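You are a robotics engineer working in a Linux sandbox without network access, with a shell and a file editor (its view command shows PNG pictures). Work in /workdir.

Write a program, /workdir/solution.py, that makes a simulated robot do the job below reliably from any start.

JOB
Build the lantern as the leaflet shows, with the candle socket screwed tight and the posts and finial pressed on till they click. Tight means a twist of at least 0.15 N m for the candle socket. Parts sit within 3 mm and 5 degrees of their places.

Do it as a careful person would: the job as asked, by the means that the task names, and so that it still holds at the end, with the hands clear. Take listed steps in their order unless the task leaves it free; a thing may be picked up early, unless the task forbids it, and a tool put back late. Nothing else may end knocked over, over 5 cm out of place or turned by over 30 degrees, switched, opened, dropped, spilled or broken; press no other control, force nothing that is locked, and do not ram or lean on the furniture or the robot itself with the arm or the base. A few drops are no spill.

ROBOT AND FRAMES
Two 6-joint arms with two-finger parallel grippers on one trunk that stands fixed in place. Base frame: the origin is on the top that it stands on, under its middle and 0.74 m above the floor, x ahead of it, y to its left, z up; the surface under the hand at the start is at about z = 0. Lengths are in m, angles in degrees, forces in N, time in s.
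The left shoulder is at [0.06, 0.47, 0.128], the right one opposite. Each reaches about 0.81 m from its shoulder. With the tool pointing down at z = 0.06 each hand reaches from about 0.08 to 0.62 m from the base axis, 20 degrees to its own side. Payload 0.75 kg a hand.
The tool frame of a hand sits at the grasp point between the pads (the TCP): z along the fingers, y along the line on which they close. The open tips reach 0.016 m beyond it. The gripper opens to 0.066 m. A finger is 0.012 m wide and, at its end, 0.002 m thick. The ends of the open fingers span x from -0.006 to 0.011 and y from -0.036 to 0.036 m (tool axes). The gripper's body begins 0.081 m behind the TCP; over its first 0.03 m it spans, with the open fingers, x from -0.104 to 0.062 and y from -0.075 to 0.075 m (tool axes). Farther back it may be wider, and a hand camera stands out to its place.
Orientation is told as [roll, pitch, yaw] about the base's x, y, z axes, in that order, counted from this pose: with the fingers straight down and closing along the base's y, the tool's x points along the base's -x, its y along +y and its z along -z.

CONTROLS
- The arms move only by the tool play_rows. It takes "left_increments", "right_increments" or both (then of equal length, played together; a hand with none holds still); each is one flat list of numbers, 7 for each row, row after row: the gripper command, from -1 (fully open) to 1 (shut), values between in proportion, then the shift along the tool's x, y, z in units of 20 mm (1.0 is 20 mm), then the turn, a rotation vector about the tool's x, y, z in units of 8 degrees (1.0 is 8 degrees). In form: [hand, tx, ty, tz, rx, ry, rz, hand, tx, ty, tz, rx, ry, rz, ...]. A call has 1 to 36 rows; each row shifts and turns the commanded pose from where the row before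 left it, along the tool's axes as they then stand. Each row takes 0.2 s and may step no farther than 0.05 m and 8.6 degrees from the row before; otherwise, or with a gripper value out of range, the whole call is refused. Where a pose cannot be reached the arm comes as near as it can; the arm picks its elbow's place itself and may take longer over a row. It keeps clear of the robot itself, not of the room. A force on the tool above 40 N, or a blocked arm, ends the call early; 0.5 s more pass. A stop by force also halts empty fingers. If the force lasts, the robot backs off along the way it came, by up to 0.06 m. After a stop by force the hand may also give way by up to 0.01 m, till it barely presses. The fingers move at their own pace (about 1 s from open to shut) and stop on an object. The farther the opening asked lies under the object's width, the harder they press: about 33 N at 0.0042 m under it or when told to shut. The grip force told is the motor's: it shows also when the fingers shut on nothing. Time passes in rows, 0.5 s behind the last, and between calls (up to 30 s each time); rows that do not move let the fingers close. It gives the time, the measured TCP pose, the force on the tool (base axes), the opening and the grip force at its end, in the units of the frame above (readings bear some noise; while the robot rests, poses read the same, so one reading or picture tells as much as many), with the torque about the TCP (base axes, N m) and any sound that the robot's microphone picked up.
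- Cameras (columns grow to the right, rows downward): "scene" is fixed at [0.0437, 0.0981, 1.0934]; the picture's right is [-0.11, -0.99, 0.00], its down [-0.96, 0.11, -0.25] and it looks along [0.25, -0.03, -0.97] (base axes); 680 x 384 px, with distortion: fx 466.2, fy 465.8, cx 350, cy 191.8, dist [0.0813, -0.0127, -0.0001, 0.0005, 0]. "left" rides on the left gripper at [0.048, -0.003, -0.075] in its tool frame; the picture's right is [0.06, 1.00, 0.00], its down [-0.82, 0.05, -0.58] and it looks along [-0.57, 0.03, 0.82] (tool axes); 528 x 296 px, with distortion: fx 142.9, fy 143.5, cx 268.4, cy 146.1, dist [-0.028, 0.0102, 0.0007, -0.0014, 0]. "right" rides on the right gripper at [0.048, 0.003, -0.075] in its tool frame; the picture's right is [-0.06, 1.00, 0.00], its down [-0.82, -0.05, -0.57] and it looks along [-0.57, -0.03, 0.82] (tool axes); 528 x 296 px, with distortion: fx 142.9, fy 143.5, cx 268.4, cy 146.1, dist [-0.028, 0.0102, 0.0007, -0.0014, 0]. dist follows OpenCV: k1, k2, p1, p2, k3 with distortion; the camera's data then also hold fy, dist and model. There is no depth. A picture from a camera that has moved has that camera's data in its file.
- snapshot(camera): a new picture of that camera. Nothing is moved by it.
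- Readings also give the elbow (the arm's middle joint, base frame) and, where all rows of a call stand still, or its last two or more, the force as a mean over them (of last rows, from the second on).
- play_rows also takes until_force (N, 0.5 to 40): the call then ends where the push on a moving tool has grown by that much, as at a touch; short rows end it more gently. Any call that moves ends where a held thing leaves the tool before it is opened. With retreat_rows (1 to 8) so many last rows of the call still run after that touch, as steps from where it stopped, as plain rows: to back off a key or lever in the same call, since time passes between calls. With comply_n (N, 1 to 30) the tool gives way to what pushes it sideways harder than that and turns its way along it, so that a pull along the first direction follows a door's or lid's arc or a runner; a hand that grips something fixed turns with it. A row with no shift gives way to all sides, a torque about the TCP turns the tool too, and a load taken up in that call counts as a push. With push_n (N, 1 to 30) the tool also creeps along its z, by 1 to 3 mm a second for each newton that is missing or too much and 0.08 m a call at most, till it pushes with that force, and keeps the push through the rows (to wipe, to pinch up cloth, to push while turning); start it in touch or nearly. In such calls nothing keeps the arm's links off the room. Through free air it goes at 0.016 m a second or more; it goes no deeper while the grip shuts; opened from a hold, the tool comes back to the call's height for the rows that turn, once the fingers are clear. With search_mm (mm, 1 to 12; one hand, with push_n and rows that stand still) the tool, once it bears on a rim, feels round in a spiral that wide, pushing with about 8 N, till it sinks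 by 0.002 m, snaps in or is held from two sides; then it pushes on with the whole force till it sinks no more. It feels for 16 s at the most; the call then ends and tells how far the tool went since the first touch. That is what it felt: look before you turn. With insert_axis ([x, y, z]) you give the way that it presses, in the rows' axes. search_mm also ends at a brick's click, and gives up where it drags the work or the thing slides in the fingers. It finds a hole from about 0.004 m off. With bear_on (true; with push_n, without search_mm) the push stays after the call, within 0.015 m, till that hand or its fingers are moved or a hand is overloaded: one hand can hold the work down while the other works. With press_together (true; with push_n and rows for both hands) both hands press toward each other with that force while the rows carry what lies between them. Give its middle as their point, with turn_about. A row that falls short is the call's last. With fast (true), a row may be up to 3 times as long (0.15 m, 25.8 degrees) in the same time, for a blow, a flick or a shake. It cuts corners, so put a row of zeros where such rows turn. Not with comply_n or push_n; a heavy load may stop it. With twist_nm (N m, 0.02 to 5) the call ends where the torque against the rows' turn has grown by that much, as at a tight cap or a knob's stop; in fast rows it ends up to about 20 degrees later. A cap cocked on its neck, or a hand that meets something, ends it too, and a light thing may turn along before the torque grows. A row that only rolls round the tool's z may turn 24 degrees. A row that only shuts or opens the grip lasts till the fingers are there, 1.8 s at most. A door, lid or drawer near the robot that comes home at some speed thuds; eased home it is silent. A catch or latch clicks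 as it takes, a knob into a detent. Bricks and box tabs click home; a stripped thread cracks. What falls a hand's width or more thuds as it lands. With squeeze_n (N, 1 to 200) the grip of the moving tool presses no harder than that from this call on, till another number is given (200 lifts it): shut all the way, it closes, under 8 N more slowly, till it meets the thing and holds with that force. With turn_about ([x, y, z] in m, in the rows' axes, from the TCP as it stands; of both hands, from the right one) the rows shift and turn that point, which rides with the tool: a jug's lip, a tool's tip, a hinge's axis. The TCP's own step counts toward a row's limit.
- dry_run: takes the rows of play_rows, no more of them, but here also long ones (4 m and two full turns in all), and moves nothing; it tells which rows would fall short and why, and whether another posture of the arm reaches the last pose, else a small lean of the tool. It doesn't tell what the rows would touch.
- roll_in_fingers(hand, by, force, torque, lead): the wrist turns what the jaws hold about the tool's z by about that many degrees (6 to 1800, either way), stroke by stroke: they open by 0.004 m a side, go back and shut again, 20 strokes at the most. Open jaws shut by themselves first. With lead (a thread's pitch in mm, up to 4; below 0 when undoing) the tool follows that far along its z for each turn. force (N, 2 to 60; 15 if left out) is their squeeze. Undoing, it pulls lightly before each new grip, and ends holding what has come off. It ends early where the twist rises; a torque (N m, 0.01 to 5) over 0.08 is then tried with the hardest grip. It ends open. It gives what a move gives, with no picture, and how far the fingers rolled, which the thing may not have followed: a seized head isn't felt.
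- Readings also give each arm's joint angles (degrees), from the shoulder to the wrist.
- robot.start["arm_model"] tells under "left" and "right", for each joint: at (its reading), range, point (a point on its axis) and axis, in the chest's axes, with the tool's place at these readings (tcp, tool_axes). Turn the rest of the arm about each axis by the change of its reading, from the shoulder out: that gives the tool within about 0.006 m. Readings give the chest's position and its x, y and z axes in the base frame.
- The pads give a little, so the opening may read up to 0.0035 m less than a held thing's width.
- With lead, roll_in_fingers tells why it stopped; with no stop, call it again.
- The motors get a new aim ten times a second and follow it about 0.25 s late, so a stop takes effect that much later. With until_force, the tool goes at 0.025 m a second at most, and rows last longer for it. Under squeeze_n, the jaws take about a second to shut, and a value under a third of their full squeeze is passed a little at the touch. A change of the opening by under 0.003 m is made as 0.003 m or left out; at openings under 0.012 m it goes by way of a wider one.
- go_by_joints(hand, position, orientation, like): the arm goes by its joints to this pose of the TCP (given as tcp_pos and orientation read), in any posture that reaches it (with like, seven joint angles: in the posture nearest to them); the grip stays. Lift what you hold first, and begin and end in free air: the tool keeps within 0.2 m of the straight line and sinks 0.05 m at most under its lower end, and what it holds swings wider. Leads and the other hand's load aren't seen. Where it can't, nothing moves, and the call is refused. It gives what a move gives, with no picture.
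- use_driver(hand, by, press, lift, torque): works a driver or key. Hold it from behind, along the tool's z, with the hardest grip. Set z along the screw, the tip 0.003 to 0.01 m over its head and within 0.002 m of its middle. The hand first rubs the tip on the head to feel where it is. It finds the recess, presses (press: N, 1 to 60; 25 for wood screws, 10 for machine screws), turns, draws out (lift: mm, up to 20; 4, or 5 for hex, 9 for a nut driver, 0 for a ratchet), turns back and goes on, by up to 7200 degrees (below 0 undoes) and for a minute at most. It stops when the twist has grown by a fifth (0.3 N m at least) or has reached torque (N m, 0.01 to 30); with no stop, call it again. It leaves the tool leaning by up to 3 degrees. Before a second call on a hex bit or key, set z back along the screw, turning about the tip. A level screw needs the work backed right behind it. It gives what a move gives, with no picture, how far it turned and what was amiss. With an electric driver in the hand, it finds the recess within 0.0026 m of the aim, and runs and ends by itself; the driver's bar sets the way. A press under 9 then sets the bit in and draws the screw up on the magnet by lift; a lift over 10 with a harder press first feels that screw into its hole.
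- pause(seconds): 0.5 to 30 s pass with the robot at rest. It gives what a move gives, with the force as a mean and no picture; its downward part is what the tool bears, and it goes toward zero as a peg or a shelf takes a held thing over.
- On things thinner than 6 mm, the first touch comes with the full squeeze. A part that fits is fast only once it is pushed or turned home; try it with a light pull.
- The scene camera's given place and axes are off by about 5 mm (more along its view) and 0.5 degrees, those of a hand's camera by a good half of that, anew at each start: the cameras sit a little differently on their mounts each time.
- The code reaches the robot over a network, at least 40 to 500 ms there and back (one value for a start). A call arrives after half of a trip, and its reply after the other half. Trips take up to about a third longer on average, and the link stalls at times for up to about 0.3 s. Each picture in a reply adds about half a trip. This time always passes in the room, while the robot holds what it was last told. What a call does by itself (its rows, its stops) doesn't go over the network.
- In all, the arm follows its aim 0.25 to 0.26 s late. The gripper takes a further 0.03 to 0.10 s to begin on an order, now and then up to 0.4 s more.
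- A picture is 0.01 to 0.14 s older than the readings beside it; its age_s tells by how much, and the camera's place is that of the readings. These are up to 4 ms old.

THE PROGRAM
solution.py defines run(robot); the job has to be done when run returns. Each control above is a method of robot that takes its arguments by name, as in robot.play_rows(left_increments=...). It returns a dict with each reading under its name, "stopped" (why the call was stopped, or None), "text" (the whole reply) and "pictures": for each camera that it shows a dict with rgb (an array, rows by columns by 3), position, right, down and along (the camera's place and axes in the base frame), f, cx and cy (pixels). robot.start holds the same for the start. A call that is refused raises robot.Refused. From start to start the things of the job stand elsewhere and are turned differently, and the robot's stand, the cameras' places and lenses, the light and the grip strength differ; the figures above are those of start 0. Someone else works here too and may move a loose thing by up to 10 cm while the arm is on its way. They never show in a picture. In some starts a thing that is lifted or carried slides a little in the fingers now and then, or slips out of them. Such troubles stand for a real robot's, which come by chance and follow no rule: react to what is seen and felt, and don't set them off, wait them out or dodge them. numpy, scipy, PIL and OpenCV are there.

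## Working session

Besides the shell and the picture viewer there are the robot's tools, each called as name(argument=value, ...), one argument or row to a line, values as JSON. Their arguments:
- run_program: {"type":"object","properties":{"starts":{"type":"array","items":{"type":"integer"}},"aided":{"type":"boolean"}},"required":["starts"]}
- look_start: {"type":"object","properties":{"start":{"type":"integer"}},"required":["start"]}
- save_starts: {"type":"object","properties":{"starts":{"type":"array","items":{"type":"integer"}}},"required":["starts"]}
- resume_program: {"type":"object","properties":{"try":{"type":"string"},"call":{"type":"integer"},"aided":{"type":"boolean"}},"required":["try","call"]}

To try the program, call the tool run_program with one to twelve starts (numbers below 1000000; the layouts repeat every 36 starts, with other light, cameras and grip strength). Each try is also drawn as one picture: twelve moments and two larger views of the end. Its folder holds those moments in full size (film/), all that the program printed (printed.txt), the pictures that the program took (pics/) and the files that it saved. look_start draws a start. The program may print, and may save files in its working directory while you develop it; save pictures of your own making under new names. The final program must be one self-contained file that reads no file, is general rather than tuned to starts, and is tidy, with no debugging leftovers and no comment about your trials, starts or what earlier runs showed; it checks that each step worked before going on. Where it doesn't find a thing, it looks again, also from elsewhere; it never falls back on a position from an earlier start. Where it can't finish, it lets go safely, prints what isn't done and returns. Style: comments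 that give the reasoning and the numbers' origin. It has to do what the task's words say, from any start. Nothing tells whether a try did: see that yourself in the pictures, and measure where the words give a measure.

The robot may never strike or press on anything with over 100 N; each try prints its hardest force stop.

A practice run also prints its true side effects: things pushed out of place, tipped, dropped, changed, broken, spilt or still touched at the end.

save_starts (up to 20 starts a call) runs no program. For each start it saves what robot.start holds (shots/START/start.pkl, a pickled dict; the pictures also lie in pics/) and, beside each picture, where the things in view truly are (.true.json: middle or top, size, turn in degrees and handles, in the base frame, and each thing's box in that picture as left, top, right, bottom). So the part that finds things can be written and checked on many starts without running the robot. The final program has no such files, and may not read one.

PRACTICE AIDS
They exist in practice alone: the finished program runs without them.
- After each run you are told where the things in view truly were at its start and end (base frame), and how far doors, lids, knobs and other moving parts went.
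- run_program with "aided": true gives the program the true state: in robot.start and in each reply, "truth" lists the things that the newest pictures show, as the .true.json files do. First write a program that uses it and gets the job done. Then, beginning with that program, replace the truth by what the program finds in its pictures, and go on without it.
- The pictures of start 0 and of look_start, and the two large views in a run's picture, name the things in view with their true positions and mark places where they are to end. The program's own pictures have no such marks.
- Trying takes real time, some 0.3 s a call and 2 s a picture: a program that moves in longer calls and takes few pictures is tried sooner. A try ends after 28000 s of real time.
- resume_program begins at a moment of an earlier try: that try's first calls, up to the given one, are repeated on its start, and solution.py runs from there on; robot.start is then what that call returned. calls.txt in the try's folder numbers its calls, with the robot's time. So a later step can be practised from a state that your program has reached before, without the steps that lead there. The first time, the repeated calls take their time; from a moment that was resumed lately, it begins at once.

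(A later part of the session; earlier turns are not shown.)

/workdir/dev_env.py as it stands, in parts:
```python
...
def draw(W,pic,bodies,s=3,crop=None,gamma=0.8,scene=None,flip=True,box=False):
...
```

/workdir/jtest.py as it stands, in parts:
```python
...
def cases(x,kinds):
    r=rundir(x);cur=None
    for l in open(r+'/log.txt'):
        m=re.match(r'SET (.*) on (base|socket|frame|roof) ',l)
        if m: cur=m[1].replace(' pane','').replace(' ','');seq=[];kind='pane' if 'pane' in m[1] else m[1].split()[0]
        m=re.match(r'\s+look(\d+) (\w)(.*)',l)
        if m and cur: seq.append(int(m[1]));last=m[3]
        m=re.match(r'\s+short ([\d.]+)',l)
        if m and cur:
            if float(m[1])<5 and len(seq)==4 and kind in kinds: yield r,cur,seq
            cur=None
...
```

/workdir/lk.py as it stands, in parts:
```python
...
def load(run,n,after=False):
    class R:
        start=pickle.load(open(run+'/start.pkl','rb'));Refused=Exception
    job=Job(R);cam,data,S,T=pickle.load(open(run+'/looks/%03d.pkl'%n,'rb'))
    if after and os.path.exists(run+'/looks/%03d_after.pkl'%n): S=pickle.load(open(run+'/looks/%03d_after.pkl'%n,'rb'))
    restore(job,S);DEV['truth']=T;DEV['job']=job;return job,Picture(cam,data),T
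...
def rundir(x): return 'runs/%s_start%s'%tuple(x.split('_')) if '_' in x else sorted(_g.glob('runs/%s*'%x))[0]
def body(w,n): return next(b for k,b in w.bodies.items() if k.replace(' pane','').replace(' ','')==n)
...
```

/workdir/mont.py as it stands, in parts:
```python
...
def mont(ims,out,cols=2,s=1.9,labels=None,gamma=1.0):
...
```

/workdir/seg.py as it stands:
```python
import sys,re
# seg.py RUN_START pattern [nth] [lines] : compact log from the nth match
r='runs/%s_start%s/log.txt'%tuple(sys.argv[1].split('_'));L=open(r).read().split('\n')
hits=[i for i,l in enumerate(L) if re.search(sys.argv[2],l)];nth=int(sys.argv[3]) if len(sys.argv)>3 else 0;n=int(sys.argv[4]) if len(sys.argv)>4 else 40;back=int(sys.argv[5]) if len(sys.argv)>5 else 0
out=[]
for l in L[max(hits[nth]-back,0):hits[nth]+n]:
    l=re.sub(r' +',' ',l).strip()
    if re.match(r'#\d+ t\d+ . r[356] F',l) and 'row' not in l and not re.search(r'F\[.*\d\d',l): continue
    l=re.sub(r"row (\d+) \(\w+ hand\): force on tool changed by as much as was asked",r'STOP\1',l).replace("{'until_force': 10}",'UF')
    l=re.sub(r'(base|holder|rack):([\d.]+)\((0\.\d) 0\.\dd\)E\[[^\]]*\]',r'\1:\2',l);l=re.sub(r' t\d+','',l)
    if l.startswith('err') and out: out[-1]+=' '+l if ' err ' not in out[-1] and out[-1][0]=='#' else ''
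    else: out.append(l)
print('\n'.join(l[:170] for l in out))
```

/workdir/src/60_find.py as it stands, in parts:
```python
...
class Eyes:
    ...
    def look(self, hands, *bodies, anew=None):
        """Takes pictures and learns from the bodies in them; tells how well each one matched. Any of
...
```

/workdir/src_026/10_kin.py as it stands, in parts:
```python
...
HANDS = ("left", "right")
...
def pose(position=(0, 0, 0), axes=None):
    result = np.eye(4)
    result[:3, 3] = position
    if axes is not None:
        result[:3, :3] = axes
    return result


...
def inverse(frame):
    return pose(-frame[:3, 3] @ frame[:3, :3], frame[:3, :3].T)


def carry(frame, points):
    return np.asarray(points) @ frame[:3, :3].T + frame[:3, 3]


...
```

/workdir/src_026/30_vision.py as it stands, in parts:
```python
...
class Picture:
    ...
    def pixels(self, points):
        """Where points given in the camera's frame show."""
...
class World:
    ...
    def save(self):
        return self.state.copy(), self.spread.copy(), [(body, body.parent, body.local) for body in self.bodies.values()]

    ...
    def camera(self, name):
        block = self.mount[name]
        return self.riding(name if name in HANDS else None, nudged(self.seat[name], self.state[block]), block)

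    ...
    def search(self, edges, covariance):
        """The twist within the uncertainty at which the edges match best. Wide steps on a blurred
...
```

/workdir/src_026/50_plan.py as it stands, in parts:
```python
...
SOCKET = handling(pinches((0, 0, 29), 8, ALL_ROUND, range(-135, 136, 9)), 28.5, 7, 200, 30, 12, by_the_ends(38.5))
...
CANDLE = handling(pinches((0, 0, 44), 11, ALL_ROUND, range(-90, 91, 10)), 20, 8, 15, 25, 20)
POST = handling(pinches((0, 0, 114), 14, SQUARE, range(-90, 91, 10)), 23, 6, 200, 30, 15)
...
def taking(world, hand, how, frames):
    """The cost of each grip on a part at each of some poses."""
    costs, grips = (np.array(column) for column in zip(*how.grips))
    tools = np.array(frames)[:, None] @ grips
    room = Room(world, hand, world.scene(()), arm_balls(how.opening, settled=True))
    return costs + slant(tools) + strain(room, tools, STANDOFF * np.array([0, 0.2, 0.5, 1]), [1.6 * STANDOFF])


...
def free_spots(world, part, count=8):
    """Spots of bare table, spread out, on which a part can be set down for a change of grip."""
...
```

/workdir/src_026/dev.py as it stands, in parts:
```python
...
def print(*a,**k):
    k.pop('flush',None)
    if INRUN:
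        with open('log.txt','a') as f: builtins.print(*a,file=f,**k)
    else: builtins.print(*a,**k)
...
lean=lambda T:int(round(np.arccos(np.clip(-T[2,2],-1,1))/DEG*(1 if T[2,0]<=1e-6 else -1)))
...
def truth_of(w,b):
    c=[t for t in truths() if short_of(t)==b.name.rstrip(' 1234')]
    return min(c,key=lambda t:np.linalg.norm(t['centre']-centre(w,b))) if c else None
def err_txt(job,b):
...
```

```bash
cd /workdir; cat src/40_motion.py
```

```text
# ---------------------------------------------------------------------------------- keeping clear

OPEN = 66 * MM


@functools.lru_cache(None)
def finger_balls(width):
    """Balls (x, y, z, radius) that fill the two tapering fingers, in the tool frame."""
    balls = []
    for z in (15, 10, 3, -6, -18, -32, -48, -62):
        radius = np.interp(z, (-55, -35, -15, 5, 16), (25, 23, 15.5, 7, 2)) / 2
        near, far = np.interp(z, (-62, -40, 16), (26, 20, 8.3)), np.interp(z, (-55, 16), (-28, -1.5))
        for x, side in itertools.product(np.linspace(far + 0.7 * radius, near - 0.7 * radius, 3), (1, -1)):
            balls.append((x, side * (width / MM / 2 + radius), z, radius))
    return np.array(balls) * MM


# Rail, motor housing, camera and wrist, as the other hand's camera shows them, and 3 mm more.
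HAND_BALLS = np.array([(x, y, -84, 16) for x in (-18, 10) for y in range(-63, 64, 18)]
                      + [(x, y, z, 19) for x in (-45, -72, -101) for y in (-11, 11) for z in (-105, -122)]
                      + [(52, 0, -81, 15), (38, 0, -104, 15)] + [(0, 0, z, 46) for z in (-130, -165, -200)]) * MM
FOREARM_BALLS = np.array([(0, 0, z, 36 if 90 < z < 200 else 52) for z in range(0, 281, 40)]) * MM
UPPER_ARM_BALLS = np.array([(0, 0, z, 52) for z in range(130, 311, 45)]) * MM


def load_balls(shape, frame):
    """Points all over a held shape, as balls without a radius."""
    points = []
    for middle, half in shape.bulk:
        size = half if len(half) == 3 else half[[0, 0, 1]]
        grid = np.array(list(itertools.product(*(np.linspace(-1, 1, 2 + int(h / 0.012)) for h in size))))
        if len(half) == 2:
            grid[:, :2] = unit(grid[:, :2])
        points.append(middle + size * grid[np.abs(grid).max(axis=1) > 0.7])
    return np.pad(carry(frame, np.vstack(points)), ((0, 0), (0, 1)))


def arm_balls(width, load=None, settled=False):
    """Balls that fill the upper arm, the forearm and the hand with its load, and what their gaps count. Once
    a hand is settled by eye, the fingers' place is known much better than the rest, and theirs count threefold."""
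    hand = [(HAND_BALLS, 1), (finger_balls(round(width, 3)), 3 if settled else 1)]
    if load is not None:
        hand.append((load_balls(load.shape, load.local), 1))
    return [np.vstack([np.c_[balls, np.full(len(balls), gain)] for balls, gain in link])
            for link in ([(UPPER_ARM_BALLS, 1)], [(FOREARM_BALLS, 1)], hand)]


def gaps_to(things, points, far):
    """How far each point is from the bulk of some (shape, pose) pairs, as long as that is not far."""
    gaps, squares = np.full(len(points), far), np.square(points).sum(axis=1)
    for shape, frame in things:
        for middle, half in shape.bulk:
            middle = carry(frame, middle)
            near = np.flatnonzero(squares - 2 * points @ middle + middle @ middle < (np.linalg.norm(half) + far) ** 2)
            local = np.abs((points[near] - middle) @ frame[:3, :3])
            beyond = (local if len(half) == 3 else np.c_[np.hypot(local[:, 0], local[:, 1]), local[:, 2]]) - half
            distance = np.linalg.norm(np.maximum(beyond, 0), axis=1) + np.minimum(beyond.max(axis=1), 0)
            gaps[near] = np.minimum(gaps[near], distance)
    return gaps


class Room:
    """Tells how far one arm stays from the table and from a list of (shape, pose) pairs."""

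    def __init__(self, world, hand, things, balls, table=True):
        self.world, self.hand, self.things, self.balls, self.table = world, hand, things, balls, table
        self.radius, self.gain = np.vstack(balls)[:, 3:].T

    def clearance(self, joints):
        """The least gap for each row of joints; gaps over 5 cm are not told apart."""
        joints = np.atleast_2d(joints)
        if len(joints) >= 400:
            return np.concatenate([self.clearance(some) for some in np.array_split(joints, len(joints) // 200)])
        points = np.concatenate([balls[:, :3] @ frame[:, :3, :3].transpose(0, 2, 1) + frame[:, None, :3, 3]
                                 for balls, frame in zip(self.balls, self.world.links(self.hand, joints))], axis=1)
        gaps = gaps_to(self.things, points.reshape(-1, 3), 0.11).reshape(points.shape[:2])
        if self.table:
            gaps = np.minimum(gaps, points[..., 2])
        return np.minimum(((gaps - self.radius) * self.gain).min(axis=1), 0.05)

    def route(self, start, goal):
        """Joint waypoints from start to goal: straight if that is free, else up and over."""
        def lifted(joints, height):
            return np.clip(solve(self.hand, raised(forward(self.hand, joints), height)), JOINT_LOW, JOINT_HIGH)

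        def trials():
            yield [start, goal]
            for up, down in sorted(itertools.product((0, 0.03, 0.07, 0.12, 0.18), repeat=2), key=sum)[1:]:
                yield [start, lifted(start, up), lifted(goal, down), goal]
            random = self.world.random
            for count in range(400):
                ends = lifted(start, random.uniform(0, 0.12)), lifted(goal, random.uniform(0, 0.12))
                ways = np.linspace(*ends, 3 + count % 2)[1:-1]
                ways = ways + random.normal(size=ways.shape) * (18, 14, 14, 25, 20, 25) * DEG * (0.5 + count / 300)
                yield [start, ends[0], *np.clip(ways - (0, 10 * DEG, 0, 0, 0, 0), JOINT_LOW, JOINT_HIGH), ends[1], goal]

        # In mid-air the arm cuts corners and trails by a centimetre or two; near the ends it may
        # be as close to things as the ends themselves are.
        ends = self.clearance(np.array([start, goal]))
        if ends[1] < -4 * MM:
            raise NoWay(f"there is no room for the {self.hand} arm")
        best, shortfall = None, np.inf
        for count, trial in enumerate(trials()):
            path = np.vstack([start, *between(trial, 2.5 * DEG)])
            gone = np.cumsum(np.append(0, np.linalg.norm(np.diff(path, axis=0), axis=1))) * 0.3
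            wanted = np.minimum(0.03, np.minimum(ends[0] + 0.25 * gone, ends[1] + 0.25 * (gone[-1] - gone)))
            gaps = self.clearance(path)
            short = (wanted - gaps).max() + (gaps < np.minimum(ends.min() - MM, 4 * MM)).any()
            short += joint_room(path).min() < min(*joint_room(path[[0, -1]]), 0) - 2 * DEG
            if short < shortfall:
                best, shortfall = trial, short
            if shortfall < (2 + count / 25) * MM:
                return best
        raise NoWay(f"the {self.hand} arm has no free way")


def between(waypoints, step):
    """Rows of joints, no more than a step apart, that lead from the first waypoint through the rest."""
    return [row for a, b in zip(waypoints, waypoints[1:]) if np.abs(b - a).max() > 1e-6
            for row in np.linspace(a, b, 1 + int(np.ceil(np.abs(b - a).max() / step)))[1:]]


# ---------------------------------------------------------------------------------- moving

# In N m per radian, from the force that the readings tell for a command beyond a stop.
STIFFNESS = np.array([66, 160, 212, 100, 100, 30])


def lag(joints):
    """How far friction keeps each joint behind its command, as moves to and fro show it. The
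    shoulder's grows with the load as the arm stretches out."""
    return np.array([0.33 * DEG, 0.52 * DEG + 0.0068 * joints[1], 0.42 * DEG, 0.05 * DEG, 0.05 * DEG, 0.25 * DEG])


def sides(change):
    """The side to which each joint's command leads for a move: none where it hardly has to turn."""
    return np.clip(change / (0.12 * DEG), -1, 1)


def resting_poses(world, hand):
    """Poses close to the shoulder; first come those that hide least of the work from the scene camera."""
    eye = world.camera("scene")[0][:3, 3]
    spots = np.array(list(itertools.product(np.arange(0.03, 0.54, 0.03), np.arange(-0.45, 0.63, 0.03), [0.0])))
    poses = []
    for outward, (radius, height, lean) in itertools.product((0, 20, 45, 70, 95), ((0.2, 0.3, 0), (0.3, 0.42, 40))):
        towards = -SENSE[hand] * outward * DEG
        poses.append(pose(SHOULDER[hand] * (1, 1, 0) + turn(2, towards) @ (radius, 0, height),
                          tool_axes(towards, lean * DEG)))
    return np.array(sorted(poses, key=lambda tool: hidden(world.arm(hand, solve(hand, tool)), eye, spots)))


class Arms:
    """Drives the arms to true poses, through their readings' errors and their joints' friction."""

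    def __init__(self, robot, world):
        self.robot, self.world = robot, world
        self.reply = robot.start
        self.opening = dict.fromkeys(HANDS, OPEN)
        self.clicked = False                # whether a click was heard since this was last cleared
        self.aim = dict(world.joints)       # the commanded joints, as far as they are known
        self.rests = {hand: resting_poses(world, hand) for hand in HANDS}

    def call(self, control, **arguments):
        try:
            reply = dict(getattr(self.robot, control)(**arguments))
        except self.robot.Refused as refusal:
            raise Trouble(f"{control} was refused: {refusal}") from None
        self.clicked |= "snap" in str(reply.get("heard"))
        return reply

    def move(self, hand, rows, **options):
        """Plays rows of a shift and a turn in the tool's axes, with the fingers at their opening."""
        rows = np.c_[np.full(len(rows), 1 - 2 * self.opening[hand] / OPEN), np.divide(rows, [0.02] * 3 + [8 * DEG] * 3)]
        self.reply = self.call("play_rows", **{hand + "_increments": rows.ravel().tolist()}, **options)
        # A row that is out of reach also ends the call, but is told under a name of its own.
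        self.reply["stopped"] = next((name for name in self.reply if "out of reach" in name), self.reply["stopped"])
        for side in HANDS:
            self.world.read_joints(side, solve(side, read_pose(self.reply, side)))
            self.world.width[side] = self.reply[side + "_width"]
        return self.reply["stopped"]

    def play(self, hand, aims, **options):
        """Plays one row for each row of joints, or more where the step is too long for one."""
        rows, last = [], forward(hand, self.aim[hand])
        for tool in forward(hand, np.array(aims)):
            step = inverse(last) @ tool
            shift, twist = step[:3, 3], spin_of(step[:3, :3])
            count = int(max(np.linalg.norm(shift) / 0.048, np.linalg.norm(twist) / (8.4 * DEG))) + 1
            rows += [np.append(shift @ spin(twist * k / count), twist) / count for k in range(count)]
            last = tool
        for first in range(0, len(rows), 36):
            if self.move(hand, rows[first:first + 36], **options):
                break
        stopped, joints = self.reply["stopped"] or "", self.world.joints[hand]
        if "on the row's line" in stopped:
            way = np.array([self.aim[hand], *between([self.aim[hand], *aims], 0.05 * DEG)])
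            joints = way[np.linalg.norm((forward(hand, way) - forward(hand, joints))[:, :3, 3], axis=1).argmin()]
        elif "out of reach" in stopped:
            self.world.barred[hand].append(aims[-1])
        self.aim[hand] = joints if stopped else aims[-1]
        return self.reply

    def room(self, hand):
        world, load = self.world, self.world.load(hand)
        return Room(world, hand, world.scene([OTHER[hand]], [load]),
                    arm_balls(max(world.width[hand], self.opening[hand]), load))

    def free(self, reply):
        if reply["stopped"]:
            raise Trouble(f"a move was cut short: {reply['stopped']}")

    def arrive(self, hand, route, tool, trust):
        """Plays a route and ends it from half a degree beyond the friction's reach, with every joint
        turning as it will when the tool sinks. The lag is then known, and with it the command;
        trust is how much this one reading counts in that, as each move has some noise of its own."""
        goal = route[-1]
        change = self.world.joints_for(hand, raised(tool, -0.01)) - goal
        way, behind = np.where(change > -0.02 * DEG, 1, -1), lag(goal)
        rest = goal + sides(change) * behind
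        rows = between(route[:-1] + [goal - way * (behind + 0.5 * DEG)], 6 * DEG)
        self.free(self.play(hand, rows + rows[-1:] + [goal + way * behind] * 2 + [rest]))
        self.aim[hand] = rest + trust * (self.world.joints[hand] - goal)

    def travel(self, hand, tool, *next_poses):
        """Goes to a pose round whatever is in the way, ready to sink from there; into a tight place it
        goes straight down. The other arm withdraws if it hinders that or the poses that come next."""
        world, other = self.world, OTHER[hand]
        goals = world.joints_for(hand, np.array([tool, *next_poses]))
        if joint_room(goals[0]) < -3 * DEG:
            raise NoWay(f"the {hand} arm does not reach")
        balls = self.room(hand).balls
        if Room(world, hand, world.arm(other, world.joints[other]), balls, table=False).clearance(goals).min() < 5 * MM:
            self.park(other)
        if self.room(hand).clearance(goals[0])[0] < -4 * MM:
            raise NoWay(f"there is no room for the {hand} arm")
        over = raised(tool, self.headroom(hand, tool))
        try:
            route = self.room(hand).route(world.joints[hand], world.joints_for(hand, over))
        except NoWay:
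            self.park(other)
            route = self.room(hand).route(world.joints[hand], world.joints_for(hand, over))
        self.arrive(hand, route, over, 1.0)
        if over[2, 3] > tool[2, 3]:
            self.settle(hand, over, 3 * MM)
            self.free(self.slide(hand, tool))

    def visit(self, hand, tool):
        """Goes roughly to a pose, which is enough for a look. If something stops it, it is not tried again."""
        goal = self.world.joints_for(hand, tool)
        if np.abs(goal - self.world.joints[hand]).max() > 3 * DEG:
            rows = between(self.room(hand).route(self.world.joints[hand], goal), 6 * DEG)
            if self.play(hand, rows + rows[-1:])["stopped"]:
                self.world.barred[hand].append(goal)
                self.free(self.reply)

    def park(self, hand):
        joints = self.world.joints_for(hand, self.rests[hand])
        free = (self.room(hand).clearance(joints) > 0.03) & ~self.world.bars(hand, joints)
        self.visit(hand, self.rests[hand][free.argmax() if free.any() else self.room(hand).clearance(joints).argmax()])

    def settle(self, hand, tool, near, point=(0, 0, 0)):
        """Moves to a pose close by, again and again until a point of the tool is near enough to its aim."""
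        for count in range(5):
            error = carry(self.world.pose(hand), point) - carry(tool, point)
            if np.linalg.norm(error * (1, 1, 0.5)) < near * (1 + count / 8) and miss(self.world.pose(hand), tool)[1] < DEG:
                return
            self.arrive(hand, [self.aim[hand], self.world.joints_for(hand, tool)], tool, 0.6)

    def line(self, hand, tool, step):
        """Rows straight to a pose, each joint's command leading by its lag."""
        start = self.world.pose(hand)
        twist = np.append(tool[:3, 3] - start[:3, 3], spin_of(tool[:3, :3] @ start[:3, :3].T))
        length = np.linalg.norm(twist[:3])
        count = int(length / step) + 1
        path = self.world.joints_for(hand, np.array([nudged(start, twist * k / count) for k in range(count + 1)]))
        return [joints + sides((joints - before) * count * min(0.01 / max(length, 1e-4), 1)) * lag(joints)
                for before, joints in zip(path, path[1:])]

    def slide(self, hand, tool, step=8 * MM, **options):
        rows = self.line(hand, tool, step)
        return self.play(hand, rows + rows[-1:], **options)

    def sink(self, hand, tool, step):
        """Slides gently down to a pose and tells how far short of it the tool stays. Friction alone can
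        trip the stop on force or hold the tool back, so it only counts as blocked if a further push of
        some 7 N takes it no farther."""
        def short():
            return self.world.pose(hand)[2, 3] - tool[2, 3]

        push = np.clip(7 * np.sum(jacobian(hand, self.world.joints[hand])[2] ** 2 / STIFFNESS), 6 * MM, 12 * MM)
        while short() > 3 * MM:
            stopped, before = self.slide(hand, tool, step, until_force=10)["stopped"], short()
            if "out of reach" in (stopped or ""):
                self.free(self.reply)
            if before > 3 * MM:
                self.slide(hand, raised(tool, max(before - push, 0) if stopped else -min(before, 6 * MM)), step)
            if not stopped or before - short() < 3 * MM:
                break
        left = short()
        if left > 3 * MM:
            self.press(hand, np.zeros(3), 0)        # a push would go on growing as the joints creep
        return left

    def headroom(self, hand, tool, least=0.0):
        """How far straight over a pose, and at least so far if the arm reaches, the hand and its load
        are 2 cm clear of everything, or as clear as they get."""
        heights = np.union1d(np.arange(0, least + 0.15, 0.01), [least])
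        joints = self.world.joints_for(hand, raised([tool] * len(heights), heights))
        reached = np.logical_and.accumulate((joint_room(joints) > -4 * DEG) | (heights == 0))
        merit = 10 * np.minimum(heights, least) + np.minimum(self.room(hand).clearance(joints), 0.02)
        return heights[merit[reached].argmax()]

    def rise(self, hand, least=0.0):
        """Rises straight, by some height and out of any tight place."""
        height = self.headroom(hand, self.world.pose(hand), least)
        if height > 0:
            self.free(self.slide(hand, raised(self.world.pose(hand), height), 12 * MM))

    def roll(self, hand, angle, step, **options):
        """Turns the tool about its own z, which takes the last joint alone."""
        count = int(abs(angle) / step) + 1
        stopped = self.move(hand, [(0, 0, 0, 0, 0, angle / count)] * count, **options)
        self.aim[hand] = self.world.joints[hand] if stopped else self.aim[hand] + (0, 0, 0, 0, 0, SENSE[hand] * angle)
        return self.reply

    def press(self, hand, point, force):
        """Presses a point straight down. A soft joint pushes by as much as its command lies beyond
        it, so each is sent as far ahead as its share of the force asks; 0 takes the push off."""
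        joints = self.world.joints[hand]
        ahead = -force * (lever(point - self.world.pose(hand)[:3, 3]) @ jacobian(hand, joints))[2] / STIFFNESS
        aim = joints + ahead + sides(ahead) * lag(joints)
        return self.play(hand, [*np.linspace(self.aim[hand], aim, 5)[1:], aim, aim])

    def grip(self, hand, opening, **options):
        self.opening[hand] = opening
        return self.play(hand, [self.aim[hand]] * 3, **options)
```

```bash
cd /workdir; export OMP_NUM_THREADS=1 OPENBLAS_NUM_THREADS=1; cat lk.py | head -40; python3 seg.py 026_1002 'left tool' 2 30 12 | cut -c1-200
```

```text
# python3 lk.py RUN n1,n2,... body1,body2 [box] [b]
from dev_env import *
exec(open('src/dev.py').read())
def load(run,n,after=False):
    class R:
        start=pickle.load(open(run+'/start.pkl','rb'));Refused=Exception
    job=Job(R);cam,data,S,T=pickle.load(open(run+'/looks/%03d.pkl'%n,'rb'))
    if after and os.path.exists(run+'/looks/%03d_after.pkl'%n): S=pickle.load(open(run+'/looks/%03d_after.pkl'%n,'rb'))
    restore(job,S);DEV['truth']=T;DEV['job']=job;return job,Picture(cam,data),T
def loadcp(run,i):
    class R:
        start=pickle.load(open(run+'/start.pkl','rb'));Refused=Exception
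    job=Job(R);restore(job,pickle.load(open(run+'/cp_%d.pkl'%i,'rb')));return job
def rundir(x): return 'runs/%s_start%s'%tuple(x.split('_')) if '_' in x else sorted(_g.glob('runs/%s*'%x))[0]
def body(w,n): return next(b for k,b in w.bodies.items() if k.replace(' pane','').replace(' ','')==n)
import glob as _g
if __name__=='__main__':
    ims=[];box=int(sys.argv[4]) if len(sys.argv)>4 else 0
    items=[x.split(':') if ':' in x else (sys.argv[1],x) for x in sys.argv[2].split(',')];N=len(items);cols=min(N,4 if N in(4,7,8) else 3)
    for r,n in items:
        job,pic,T=load(rundir(r),int(n),not(len(sys.argv)>5 and sys.argv[5]=='b'));w=job.world
        B=[body(w,b) for b in sys.argv[3].split(',') if b!='-']
        s=max(1,min(6,(1500//cols)//box)) if box else (2 if N<3 else 1)
        im=draw(w,pic,[b for b in B if b.known] if '-' not in sys.argv[3] else [],s=s,box=False,flip=False)
        if box:
            b=B[-1];c=pic.pixels(carry(inverse(w.camera(pic.camera)[0])@w.pose(b),b.shape.corners.mean(0)))
            x0,y0=np.clip(c-box/2,0,pic.size-box).astype(int);im=im[y0*s:(y0+box)*s,x0*s:(x0+box)*s]
        ims.append(im[::-1,::-1] if pic.camera!='scene' else im)
    mont(ims,'v/a.png',cols=cols if box else 1 if N<3 else 2,s=1,labels=[n for r,n in items])Traceback (most recent call last):
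  File "/workdir/seg.py", line 6, in <module>
    for l in L[max(hits[nth]-back,0):hits[nth]+n]:
                   ~~~~^^^^^
IndexError: list index out of range
```

View /workdir/runs/026_start1002/film.png

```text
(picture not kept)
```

```bash
cd /workdir; export OMP_NUM_THREADS=1 OPENBLAS_NUM_THREADS=1; python3 seg.py 026_1002 'left tool' 1 14 12 | cut -c1-200
cat > t2.py <<'EOF'
from lk import *
for run,n,nm,how in (('026_1002',79,'post1',POST),('026_1003',77,'candle',CANDLE),('026_1001',34,'socket',SOCKET)):
    job,pic,T=load(rundir(run),n);w=job.world;b=body(w,nm);P=w.pose(b)
    print(run,nm,P[:3,3]*1e3,P[:3,2]*100,err_txt(job,b))
    for h in HANDS:
        c=taking(w,h,how,[P])[0];ok=np.flatnonzero(np.isfinite(c))
        print(h,len(ok),[(lean(P@how.grips[i][1]),lean(how.grips[i][1]),round(c[i],1)) for i in ok][:30])
    print('spots',[np.round(s[:2],2).tolist() for s in free_spots(w,b)])
EOF
python3 t2.py
```

```text
#181 l r3 F[0 0 3] w35.9 err [0.4 -0.9 1.2]mm [-0.3 0.0 0.2]d
look62 l base:0.92 holder:0.82 post1:0.82(0.3 0.3d)E[0.0 -0.5 -0.5]
#183 l r8 UF F[0 0 3] w35.9 err [0.5 -0.5 1.3]mm [-0.4 -0.1 0.2]d
short 1.3
look63 l post1:0.88(0.3 0.2d)E[0.1 -0.5 -0.2]
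#185 l r3 {'squeeze_n': 200} F[-1 2 3] w22.1
#186 l r5 F[ 1 0 -4] w22.1 err [0.5 -1.0 0.6]mm [-0.0 0.1 0.4]d
SET post 1 on base lean 10
#188 l r11 F[-2 5 -3] w0.0 row 6 (left hand): held thing left tool
a move was cut short: stopped in row 6 (left hand): the held thing left the tool; the commanded pose is now the measured one
TROUBLE a move was cut short: stopped in row 6 (left hand): the held thing left the tool; the commanded pose is now the measured one
#189 l r3 F[-1 3 -1] w14.1
FIND post 1
#191 r r21 F[ 1 1 -2] w65.9
#192 l r5 F[ 0 -2 3] w65.9
search post 1 left k66 0 m0.00 err -1 0s
look66 l base:0.82 rack:0.54 frame:0.56(0.2 0.0d)E[0.1 1.8 -0.2] roof:0.87(0.3 0.1d)E[1.1 1.8 -0.2] post1:0.17(0.0 0.0d)E[-119.1 -16.3 -0.3]
#194 l r19 F[0 2 2] w65.9
search post 1 left k67 0 m0.00 err -1 1s
look67 l base:0.92 rack:0.61 holder:0.94(0.4 0.1d) roof:1.00(0.3 0.1d)E[1.1 1.3 -0.2] post1:0.30(0.0 0.0d)E[-119.1 -16.6 -0.3]
#196 l r20 F[ 3 -2 6] w65.9
search post 1 scene k68 0.2918467690233582 m0.41 err 5 3s
026_1002 post1 [316.2  59.8  11.6] [ 98.1 -19.5  -0. ] E[0.5 3.5 -0.4]
left 0 []
right 0 []
spots []
026_1003 candle [175.5 263.3  10.1] [99.8 -5.6  0. ] E[-2.1 -1.4 0.1]
left 0 []
right 0 []
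spots [[0.37, -0.03], [0.39, 0.05], [0.19, 0.29], [0.39, 0.13], [0.11, 0.27], [0.21, -0.27], [0.23, 0.35]]
026_1001 socket [341.7 173.    8.5] [-96.1  -3.5  27.6] E[-0.0 28.3 -36.1]
left 0 []
right 0 []
spots [[0.13, 0.19], [0.21, 0.25], [0.39, -0.11], [0.23, 0.33], [0.19, 0.01], [0.43, -0.17], [0.45, -0.07], [0.35, -0.19]]
```

```bash
cd /workdir; export OMP_NUM_THREADS=1 OPENBLAS_NUM_THREADS=1; python3 seg.py 026_1002 'search post 1 scene' 0 8 0 | cut -c1-200; python3 seg.py 026_1003 'search candle scene' 1 8 0 | cut -c1-200
python3 lk.py 026_1002 69,026_1002:68 post1 170 && cp v/a.png v/b.png && python3 lk.py 026_1003 67,66 candle 80 && python3 -c "
from PIL import Image
a,b=Image.open('v/b.png'),Image.open('v/a.png');c=Image.new('RGB',(max(a.width,b.width),a.height+b.height));c.paste(a,(0,0));c.paste(b,(0,a.height));c.save('v/a.png');print(c.size)"
```

```text
search post 1 scene k68 0.2918467690233582 m0.41 err 5 3s
search post 1 scene k68 0 m0.00 err -1 0s
#198 l r19 F[-6 10 -1] w65.9
search post 1 left k69 0.5292010813772483 m0.57 err 4 1s
look69 l base:0.93 rack:0.48(0.0 0.0d) holder:0.57 post1:0.86(123.4 179.4d)E[-0.6 -0.3 -0.3]
no grip takes the post 1 to its place
TROUBLE no grip takes the post 1 to its place regrip
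no grip takes the post 1 to its place
search candle scene k66 0.44621717431251584 m0.69 err 13 1s
search candle scene k66 0 m0.00 err -1 0s
#207 l r25 F[1 1 4] w66.0
search candle left k67 0.4125337597773314 m0.83 err 2 1s
look67 l base:0.90 rack:0.59(0.1 0.0d) holder:0.96 frame:0.79(0.1 0.1d)E[-1.5 0.3 0.2] candle:1.00(44.0 90.0d)E[1.4 -0.3 0.2]
no grip takes the candle to its place
TROUBLE no grip takes the candle to its place regrip
no grip takes the candle to its placeTraceback (most recent call last):
  File "/workdir/lk.py", line 26, in <module>
    b=B[-1];c=pic.pixels(carry(inverse(w.camera(pic.camera)[0])@w.pose(b),b.shape.corners.mean(0)))
                                                                ~~~~~~^^^
  File "/workdir/src/30_vision.py", line 342, in pose
    return self.locate(thing)[0]
           ~~~~~~~~~~~^^^^^^^
  File "/workdir/src/30_vision.py", line 328, in locate
    return self.riding(thing.parent, thing.local, thing.block)
           ~~~~~~~~~~~^^^^^^^^^^^^^^^^^^^^^^^^^^^^^^^^^^^^^^^^
  File "/workdir/src/30_vision.py", line 332, in riding
    frame = carrier @ local
            ~~~~~~~~^~~~~~~
ValueError: matmul: Input operand 1 does not have enough dimensions (has 0, gufunc core with signature (n?,k),(k,m?)->(n?,m?) requires 1)
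```

```bash
cd /workdir; export OMP_NUM_THREADS=1 OPENBLAS_NUM_THREADS=1; cat > t2.py <<'EOF'
from lk import *
ims=[]
for run,n,nm,box,s in (('026_1002',69,'post1',150,5),('026_1003',67,'candle',75,10)):
    job,pic,T=load(rundir(run),n,True);w=job.world;b=body(w,nm)
    c=pic.pixels(carry(inverse(w.camera(pic.camera)[0])@w.pose(b),b.shape.corners.mean(0)))
    x0,y0=np.clip(c-box/2,0,pic.size-box).astype(int)
    for B in ([],[b]):
        im=draw(w,pic,B,s=s,box=False,flip=False);ims.append(im[y0*s:(y0+box)*s,x0*s:(x0+box)*s][120:-120])
    print(truth_of(w,b),w.pose(b)[:3,2])
mont(ims,'v/a.png',cols=2,s=1)
EOF
python3 t2.py
```

```text
{'name': 'grooved post', 'centre': [0.378, 0.044, 0.012], 'size': [0.023, 0.023, 0.155], 'yaw': -101.0, 'tilt': 90, 'foot_top_z': [0.0, 0.023]} [ 1.  -0.2 -0. ]
{'name': 'lantern candle', 'centre': [0.208, 0.263, 0.01], 'size': [0.02, 0.02, 0.061], 'yaw': 87.0, 'tilt': 90, 'foot_top_z': [-0.001, 0.021]} [ 1.  -0.1  0. ]
```

View /workdir/v/a.png

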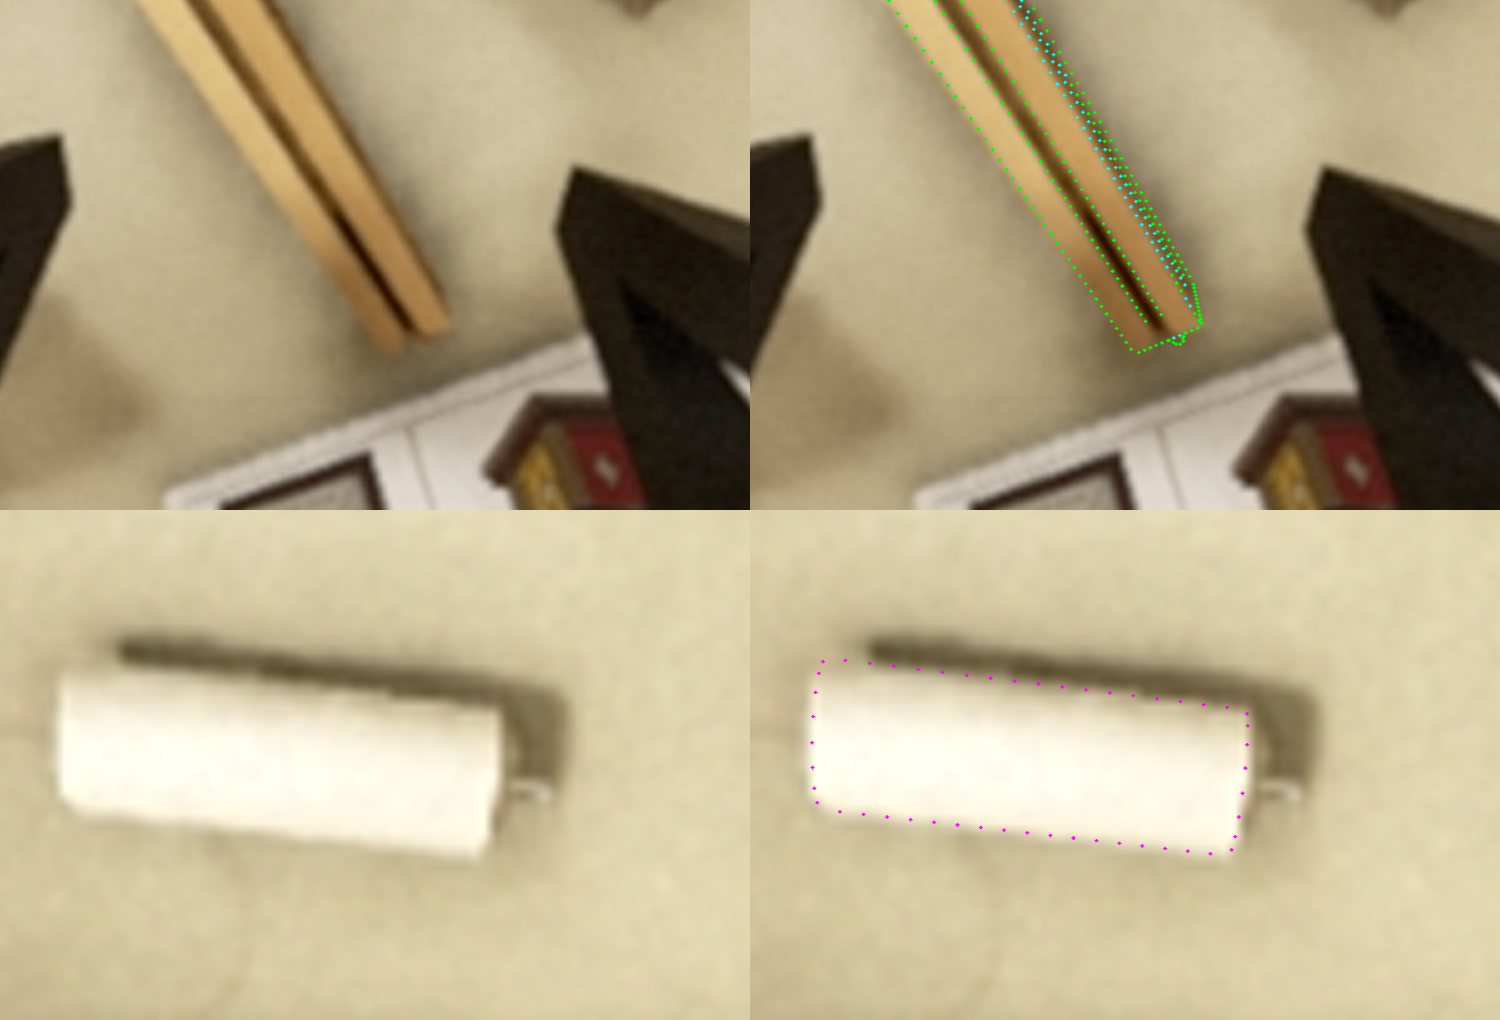

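```bash
cd /workdir; python3 seg.py 026_1003 'TAKE dish' 0 48 0 | cut -c1-190; echo; python3 seg.py 026_103 'TAKE dish' 0 32 0 | cut -c1-190
```

```text
TAKE dish left lean 0 cost 1.1
#31 l r3 F[ 2 -6 1] w66.0
#32 l r16 F[ 0 -2 3] w66.0 err [1.2 1.7 -5.8]mm [0.8 0.0 -0.1]d
look14 l base:0.92 dish:0.80(0.3 0.2d)E[0.3 -0.4 -0.1]
#34 l r5 F[ 1 -2 3] w66.0
#35 l r8 UF F[ 0 -1 4] w66.0 err [0.2 -0.4 0.4]mm [0.3 0.2 -0.2]d
short 0.4
look15 l dish:0.88(0.3 0.0d)E[0.2 -0.1 0.0]
#37 l r3 {'squeeze_n': 6} F[ 2 -2 3] w53.0
#38 l r4 F[ 0 0 -5] w53.0 err [-0.5 -0.1 0.1]mm [0.0 0.3 -0.1]d
SET dish on base lean 0
#40 l r14 F[ 1 -1 2] w51.0 err [0.4 0.2 1.2]mm [-0.2 -0.4 -0.1]d
look17 l base:0.90 dish:0.94(4.5 4.2d)E[0.4 0.7 0.6]
the dish has slid in the fingers
TROUBLE the dish has slid in the fingers
SET dish on None lean -4
#44 l r13 F[-5 7 0] w50.5 err [-1.8 2.0 -4.7]mm [0.6 0.9 0.1]d
look20 l base:0.95 dish:0.88(1.6 2.6d)E[-0.3 0.4 1.3]
astray 19.4 [-2.5 2.3 17.8]mm [-0.5 3.3 0.2]d
#46 l r5 F[ 0 -1 3] w50.5
#47 l r5 F[ 1 -1 4] w50.5
#48 l r10 UF F[ 3 -4 0] w50.5 STOP9 err [0.4 -1.2 11.5]mm [-0.3 -0.3 0.1]d
#49 l r5 F[-3 4 17] w50.5 err [2.1 -4.5 11.7]mm [-1.3 -0.9 -0.1]d
#50 l r6 F[-2 4 1] w50.5
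short 11.7
#51 l r4 F[-1 0 -6] w50.5 err [1.5 -1.9 -2.3]mm [-0.6 -0.5 -0.4]d
NOT IN dish
#52 l r7 F[-3 5 1] w50.5 err [-1.4 -1.6 -5.4]mm [-0.5 -0.3 -0.4]d
look21 l base:0.97 dish:0.80(0.4 1.6d)E[-1.0 -0.3 0.6]
#54 l r13 UF F[ 3 -4 3] w50.5 STOP9 err [1.1 -2.2 28.9]mm [-0.2 -0.4 0.1]d
#55 l r4 F[-4 5 19] w50.5 err [3.4 -5.7 12.3]mm [-1.5 -1.2 -0.0]d
#56 l r6 F[-3 5 1] w50.5
short 29.2
#57 l r3 F[0 3 2] w65.3
#58 l r6 F[ 0 0 -6] w65.5 err [1.9 -2.8 -3.5]mm [-0.7 -0.6 0.3]d
the dish can no longer be placed with that grip

TAKE dish left lean 0 cost 1.1
#32 l r3 F[ 2 -4 0] w65.9
#33 l r16 F[-1 2 2] w65.9 err [-1.2 4.5 -5.3]mm [1.0 0.1 0.2]d
look14 l base:0.95 dish:0.79(0.2 0.1d)E[0.1 -1.3 -0.4]
#35 l r5 F[0 0 3] w65.9
#36 l r5 F[-1 1 2] w65.9
#37 l r5 F[ 0 -1 2] w65.9
#38 l r8 UF F[1 0 4] w65.9 err [2.2 0.5 1.0]mm [-0.0 0.3 0.3]d
short 1.0
look15 l dish:0.68(0.1 0.0d)E[0.1 -1.3 -0.4]
#40 l r3 {'squeeze_n': 6} F[-1 2 3] w52.3
#41 l r4 F[ 0 0 -6] w52.3 err [0.3 -0.2 -0.4]mm [0.0 -0.0 -0.1]d
SET dish on base lean 0
#43 l r11 F[ 0 -1 3] w52.3 err [2.7 2.3 0.9]mm [-0.1 -0.5 0.0]d
look17 l base:0.82 dish:0.95(4.4 3.5d)E[-0.2 -0.2 1.3]
the dish has slid in the fingers
TROUBLE the dish has slid in the fingers
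SET dish on None lean -4
#47 l r13 F[ 2 -2 3] w52.3 err [-1.9 -1.7 -3.9]mm [0.1 0.4 -0.1]d
look20 l base:0.97 dish:0.84(0.3 0.5d)E[-1.2 -1.2 0.6]
astray 17.8 [-2.4 -1.6 17.4]mm [-0.1 0.7 0.3]d
#49 l r5 F[ 1 -1 2] w52.3
#50 l r10 UF F[-2 4 -1] w52.3 STOP9 err [1.0 0.3 8.0]mm [-0.2 0.0 0.4]d
#51 l r4 F[ 1 -2 16] w52.3 err [3.1 -2.4 7.7]mm [-1.1 -0.7 0.7]d
#52 l r6 F[-1 1 1] w52.3
```

```bash
cd /workdir; export OMP_NUM_THREADS=1 OPENBLAS_NUM_THREADS=1; cat > t2.py <<'EOF'
from lk import *
import glob
for run,ns in (('026_1003',(16,17,20,21,31,32,33,34,35)),('026_103',(16,17,20))):
  for n in ns:
    job,pic,T=load(rundir(run),n,True);w=job.world;b=job.dish
    if b.parent in HANDS: print(run,n,pic.camera,'tip on dish',carry(inverse(b.local),[.0025,0,.016])*1e3,'lean',lean(inverse(b.local)),'w',w.width[b.parent]*1e3,err_txt(job,b))
for d in sorted(glob.glob('runs/02[56]_*')):
    L=[l for l in open(d+'/log.txt')];i=[k for k,l in enumerate(L) if l.startswith('TAKE dish')][0];j=[k for k,l in enumerate(L) if l.startswith('== 1')][0]
    import re
    print(d[5:],L[i].split()[4],[m for l in L[i:j] for m in re.findall(r' w(5\d\.\d)',l)][:9],[m for l in L[i:j] for m in re.findall(r'dish:\S+ \S+?\)',l)][2:5])
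EOF
python3 t2.py | cut -c1-220
```

```text
026_1003 16 scene tip on dish [ 0.2 -0.3 -0.5] lean 0 w 53.0 E[-0.8 -1.4 0.1]
026_1003 17 left tip on dish [ 2.2 -0.9 -4.4] lean -4 w 51.0 E[0.5 -0.3 0.6]
026_1003 20 left tip on dish [ 3.  -0.5 -5.9] lean -7 w 50.5 E[0.0 -0.7 1.3]
026_1003 21 left tip on dish [ 3.3 -0.3 -5.4] lean -8 w 50.5 E[0.0 -1.1 0.6]
026_1003 31 scene tip on dish [-0.1  0.5 -0.3] lean 0 w 52.699999999999996 E[-2.1 -3.5 -3.0]
026_1003 32 left tip on dish [ 0.2  1.2 -3.3] lean -2 w 52.699999999999996 E[-2.2 -2.5 0.6]
026_1003 33 scene tip on dish [ 0.2  1.2 -3.3] lean -2 w 52.699999999999996 E[-2.2 -2.5 0.6]
026_1003 34 left tip on dish [ 0.3  1.1 -3.5] lean -2 w 52.699999999999996 E[-3.3 -3.1 1.4]
026_103 16 scene tip on dish [-0.6  1.   0.4] lean 0 w 52.3 E[-0.8 -4.8 -3.5]
026_103 17 left tip on dish [-0.7 -1.  -3.5] lean -4 w 52.3 E[-1.4 -2.5 1.5]
026_103 20 left tip on dish [-0.5 -1.1 -3.7] lean -3 w 52.3 E[-2.3 -3.5 0.8]
025_start10 12 ['55.2', '55.2', '55.2', '55.2', '55.2', '55.2', '55.2'] ['dish:0.85(0.7 1.1d)', 'dish:0.88(0.0 0.3d)', 'dish:0.86(0.7 0.9d)']
025_start15 0 ['55.1', '55.1', '55.1', '55.1', '55.1'] ['dish:0.04(0.1 0.1d)', 'dish:0.89(0.4 0.0d)', 'dish:0.75(0.0 0.0d)']
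025_start25 0 ['55.3', '55.3', '55.3', '55.3', '55.3', '55.3', '55.3', '55.3'] ['dish:0.97(0.4 1.0d)', 'dish:0.99(0.1 0.2d)', 'dish:0.95(1.2 0.6d)']
025_start26 0 ['53.7', '53.7', '53.7', '53.7', '53.7', '53.7', '53.7'] ['dish:0.91(0.5 1.0d)', 'dish:0.89(0.1 0.2d)', 'dish:0.85(0.6 0.7d)']
025_start28 0 ['53.6', '53.6', '53.6', '53.6', '53.6', '53.6', '53.6', '53.6'] ['dish:0.89(0.6 1.1d)', 'dish:0.89(0.0 0.2d)', 'dish:0.85(0.2 0.5d)']
025_start29 0 ['55.1', '55.1', '55.1', '55.1', '55.1', '55.1'] ['dish:0.97(0.3 0.7d)', 'dish:0.94(0.0 0.2d)', 'dish:0.94(0.0 0.2d)']
025_start3 0 ['53.8', '53.8', '53.8', '53.8', '53.8', '53.5'] ['dish:0.97(0.2 1.2d)', 'dish:0.94(0.0 0.2d)', 'dish:0.92(0.8 0.4d)']
025_start5 0 ['55.0', '55.0', '55.0', '55.0', '54.6'] ['dish:0.94(0.3 0.6d)', 'dish:0.94(0.0 0.1d)', 'dish:0.90(0.3 0.2d)']
025_start52 0 ['54.5', '54.5', '53.8', '53.8', '53.6'] ['dish:0.99(1.7 0.9d)', 'dish:0.99(0.0 0.1d)', 'dish:0.96(0.6 0.6d)']
025_start54 0 ['54.5', '54.5', '54.5', '54.5', '54.5', '54.5', '54.5'] ['dish:0.95(0.7 1.1d)', 'dish:0.91(0.0 0.2d)', 'dish:0.92(0.1 0.1d)']
025_start58 0 ['54.2', '54.2', '53.0', '53.0', '53.0', '53.0', '53.0', '53.0', '53.0'] ['dish:0.93(4.1 1.1d)', 'dish:0.95(0.2 0.2d)', 'dish:0.88(0.1 0.6d)']
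025_start60 0 ['54.5', '54.5', '54.5', '54.5', '54.5', '54.2', '54.2', '54.2'] ['dish:0.93(0.1 0.6d)', 'dish:0.87(0.1 0.1d)', 'dish:0.86(0.2 0.9d)']
026_start1001 0 ['54.2', '54.2', '54.2', '54.2', '54.2', '54.2', '54.2', '54.2', '53.8'] ['dish:0.86(0.5 1.0d)', 'dish:0.85(0.1 0.1d)', 'dish:0.83(1.0 0.8d)']
026_start1002 0 ['55.4', '55.4', '55.4', '54.8', '54.6', '54.8', '54.8', '54.4'] ['dish:0.74(2.0 0.0d)', 'dish:0.80(0.4 0.0d)', 'dish:0.70(0.3 0.0d)']
026_start1003 0 ['53.0', '53.0', '51.0', '50.5', '50.5', '50.5', '50.5', '50.5', '50.5'] ['dish:0.94(4.5 4.2d)', 'dish:0.88(1.6 2.6d)', 'dish:0.80(0.4 1.6d)']
026_start1004 0 ['54.9', '54.8', '54.7', '54.7', '54.7', '54.7', '54.7', '54.7', '54.7'] ['dish:0.95(1.2 0.0d)', 'dish:0.78(0.1 0.0d)', 'dish:0.87(0.1 0.0d)']
026_start102 0 ['54.1', '54.1', '54.1', '54.1', '54.1', '54.1', '54.1', '54.1', '54.1'] ['dish:0.92(1.9 1.2d)', 'dish:0.90(0.0 0.2d)', 'dish:0.89(0.4 0.6d)']
026_start103 0 ['52.3', '52.3', '52.3', '52.3', '52.3', '52.3', '52.3', '52.3', '52.8'] ['dish:0.95(4.4 3.5d)', 'dish:0.84(0.3 0.5d)', 'dish:0.76(5.4 0.0d)']
026_start104 0 ['55.4', '55.4', '55.4', '55.4', '55.4'] ['dish:0.90(0.9 1.1d)', 'dish:0.90(0.1 0.2d)', 'dish:0.83(0.4 0.9d)']
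026_start105 0 ['55.1', '55.1', '55.1', '55.1', '55.1', '55.1', '55.1', '55.1', '55.1'] ['dish:0.93(0.5 0.7d)', 'dish:0.95(0.0 0.1d)', 'dish:0.91(0.5 0.6d)']
026_start106 0 ['53.3', '53.3', '53.3', '53.3', '53.3', '53.3'] ['dish:0.97(1.2 1.2d)', 'dish:0.92(0.0 0.2d)', 'dish:0.89(0.5 0.7d)']
026_start107 0 ['55.2', '55.2', '55.2', '55.2', '55.2'] ['dish:0.85(0.7 0.9d)', 'dish:0.80(0.0 0.2d)', 'dish:0.83(0.9 1.4d)']
026_start93 -12 ['54.9', '54.9', '54.9', '54.9', '54.9', '54.9', '54.9'] ['dish:0.91(1.2 3.1d)', 'dish:0.90(0.2 0.8d)', 'dish:0.91(0.1 0.9d)']
026_start99 -12 ['55.2', '55.2', '55.2', '55.2', '55.2', '55.2', '55.2', '55.2', '55.2'] ['dish:0.86(0.8 0.8d)', 'dish:0.90(0.1 0.2d)', 'dish:0.85(0.8 0.6d)']
```

```bash
cd /workdir; export OMP_NUM_THREADS=1 OPENBLAS_NUM_THREADS=1; cat > t2.py <<'EOF'
from lk import *
import glob,re
for d in sorted(glob.glob('runs/02[456]_*')):
    L=[l for l in open(d+'/log.txt')]
    i=[k for k,l in enumerate(L) if l.startswith('SET dish on base')]
    if not i: continue
    ns=[int(re.search(r'look(\d+)',l)[1]) for l in L[i[0]:i[0]+14] if re.search(r'look\d+',l)]
    if not ns: continue
    out=[]
    for n in (ns[0]-1,ns[0],ns[-1]):
        S=pickle.load(open(d+'/looks/%03d_after.pkl'%n,'rb')) if os.path.exists(d+'/looks/%03d_after.pkl'%n) else pickle.load(open(d+'/looks/%03d.pkl'%n,'rb'))[2]
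        p,l,f=S['bodies']['dish']
        if p in HANDS: out.append('%5.1f w%.1f'%(carry(inverse(l),[.0025,0,.016])[2]*1e3,S['width'][p]*1e3))
    print(d[5:].replace('start',''),out,end=' | ' )
EOF
python3 t2.py | sed "s/[]['']//g" | fold -w 200
```

```text
024_11   0.8 w52.5,  -3.0 w52.5,  -3.0 w52.5 | 024_52   1.5 w53.8,   0.3 w53.8,  -1.2 w52.8 | 024_53   1.7 w55.4,   1.6 w55.4,  -1.2 w54.1 | 024_55   1.3 w55.4,   1.9 w54.7,   1.9 w54.7 | 024_56  -0.3
 w51.8,  -1.8 w51.8,  -2.1 w51.7 | 024_57   3.1 w53.6,   4.1 w53.6,   4.3 w53.6 | 024_60   3.5 w53.4,   3.9 w53.4,   3.3 w53.4 | 024_7   1.1 w52.8,  -0.8 w52.8,  -1.1 w52.8 | 025_10   1.4 w55.2,   1.7
 w55.2,   0.9 w55.2 | 025_15   1.2 w55.1,   1.7 w55.1,   1.5 w55.1 | 025_25   2.5 w55.3,   2.8 w55.3,   2.8 w55.3 | 025_26   2.2 w53.7,   1.7 w53.7,   1.1 w53.7 | 025_28   2.5 w53.6,   1.8 w53.6,   1.
8 w53.6 | 025_29   1.0 w55.1,   1.3 w55.1,   1.3 w55.1 | 025_3   3.0 w53.8,   2.8 w53.8,   2.1 w53.5 | 025_5   1.8 w55.0,   2.2 w55.0,   2.0 w54.6 | 025_52   3.7 w54.5,   2.4 w53.8,   1.9 w53.6 | 025_
54   2.5 w54.5,   2.4 w54.5,   2.3 w54.5 | 025_58   1.2 w54.2,  -2.8 w53.0,  -2.9 w53.0 | 025_60  -1.3 w54.5,  -1.4 w54.5,  -1.3 w54.5 | 026_1001   1.4 w54.2,   1.8 w54.2,   1.8 w54.2 | 026_1002   1.0
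 w54.6,  -0.4 w54.8,  -0.9 w54.4 | 026_1003  -0.5 w53.0,  -4.4 w51.0,  -5.9 w50.5 | 026_1004   1.3 w54.7,   1.3 w54.7,   1.4 w54.7 | 026_102   1.9 w54.1,   0.6 w54.1,   0.6 w54.1 | 026_103   0.4 w52.3
,  -3.5 w52.3,  -3.7 w52.3 | 026_104   0.8 w55.4,   0.6 w55.4,   0.3 w55.4 | 026_105   2.1 w55.1,   2.0 w55.1,   2.0 w55.1 | 026_106   1.8 w53.3,   0.8 w53.3,   0.4 w53.3 | 026_107   1.1 w55.2,   0.4 
w55.2,  -0.4 w55.2 | 026_93   1.7 w54.9,   1.7 w54.9,   2.1 w54.9 | 026_99   2.5 w55.2,   3.0 w55.2,   3.0 w55.2 | 
```

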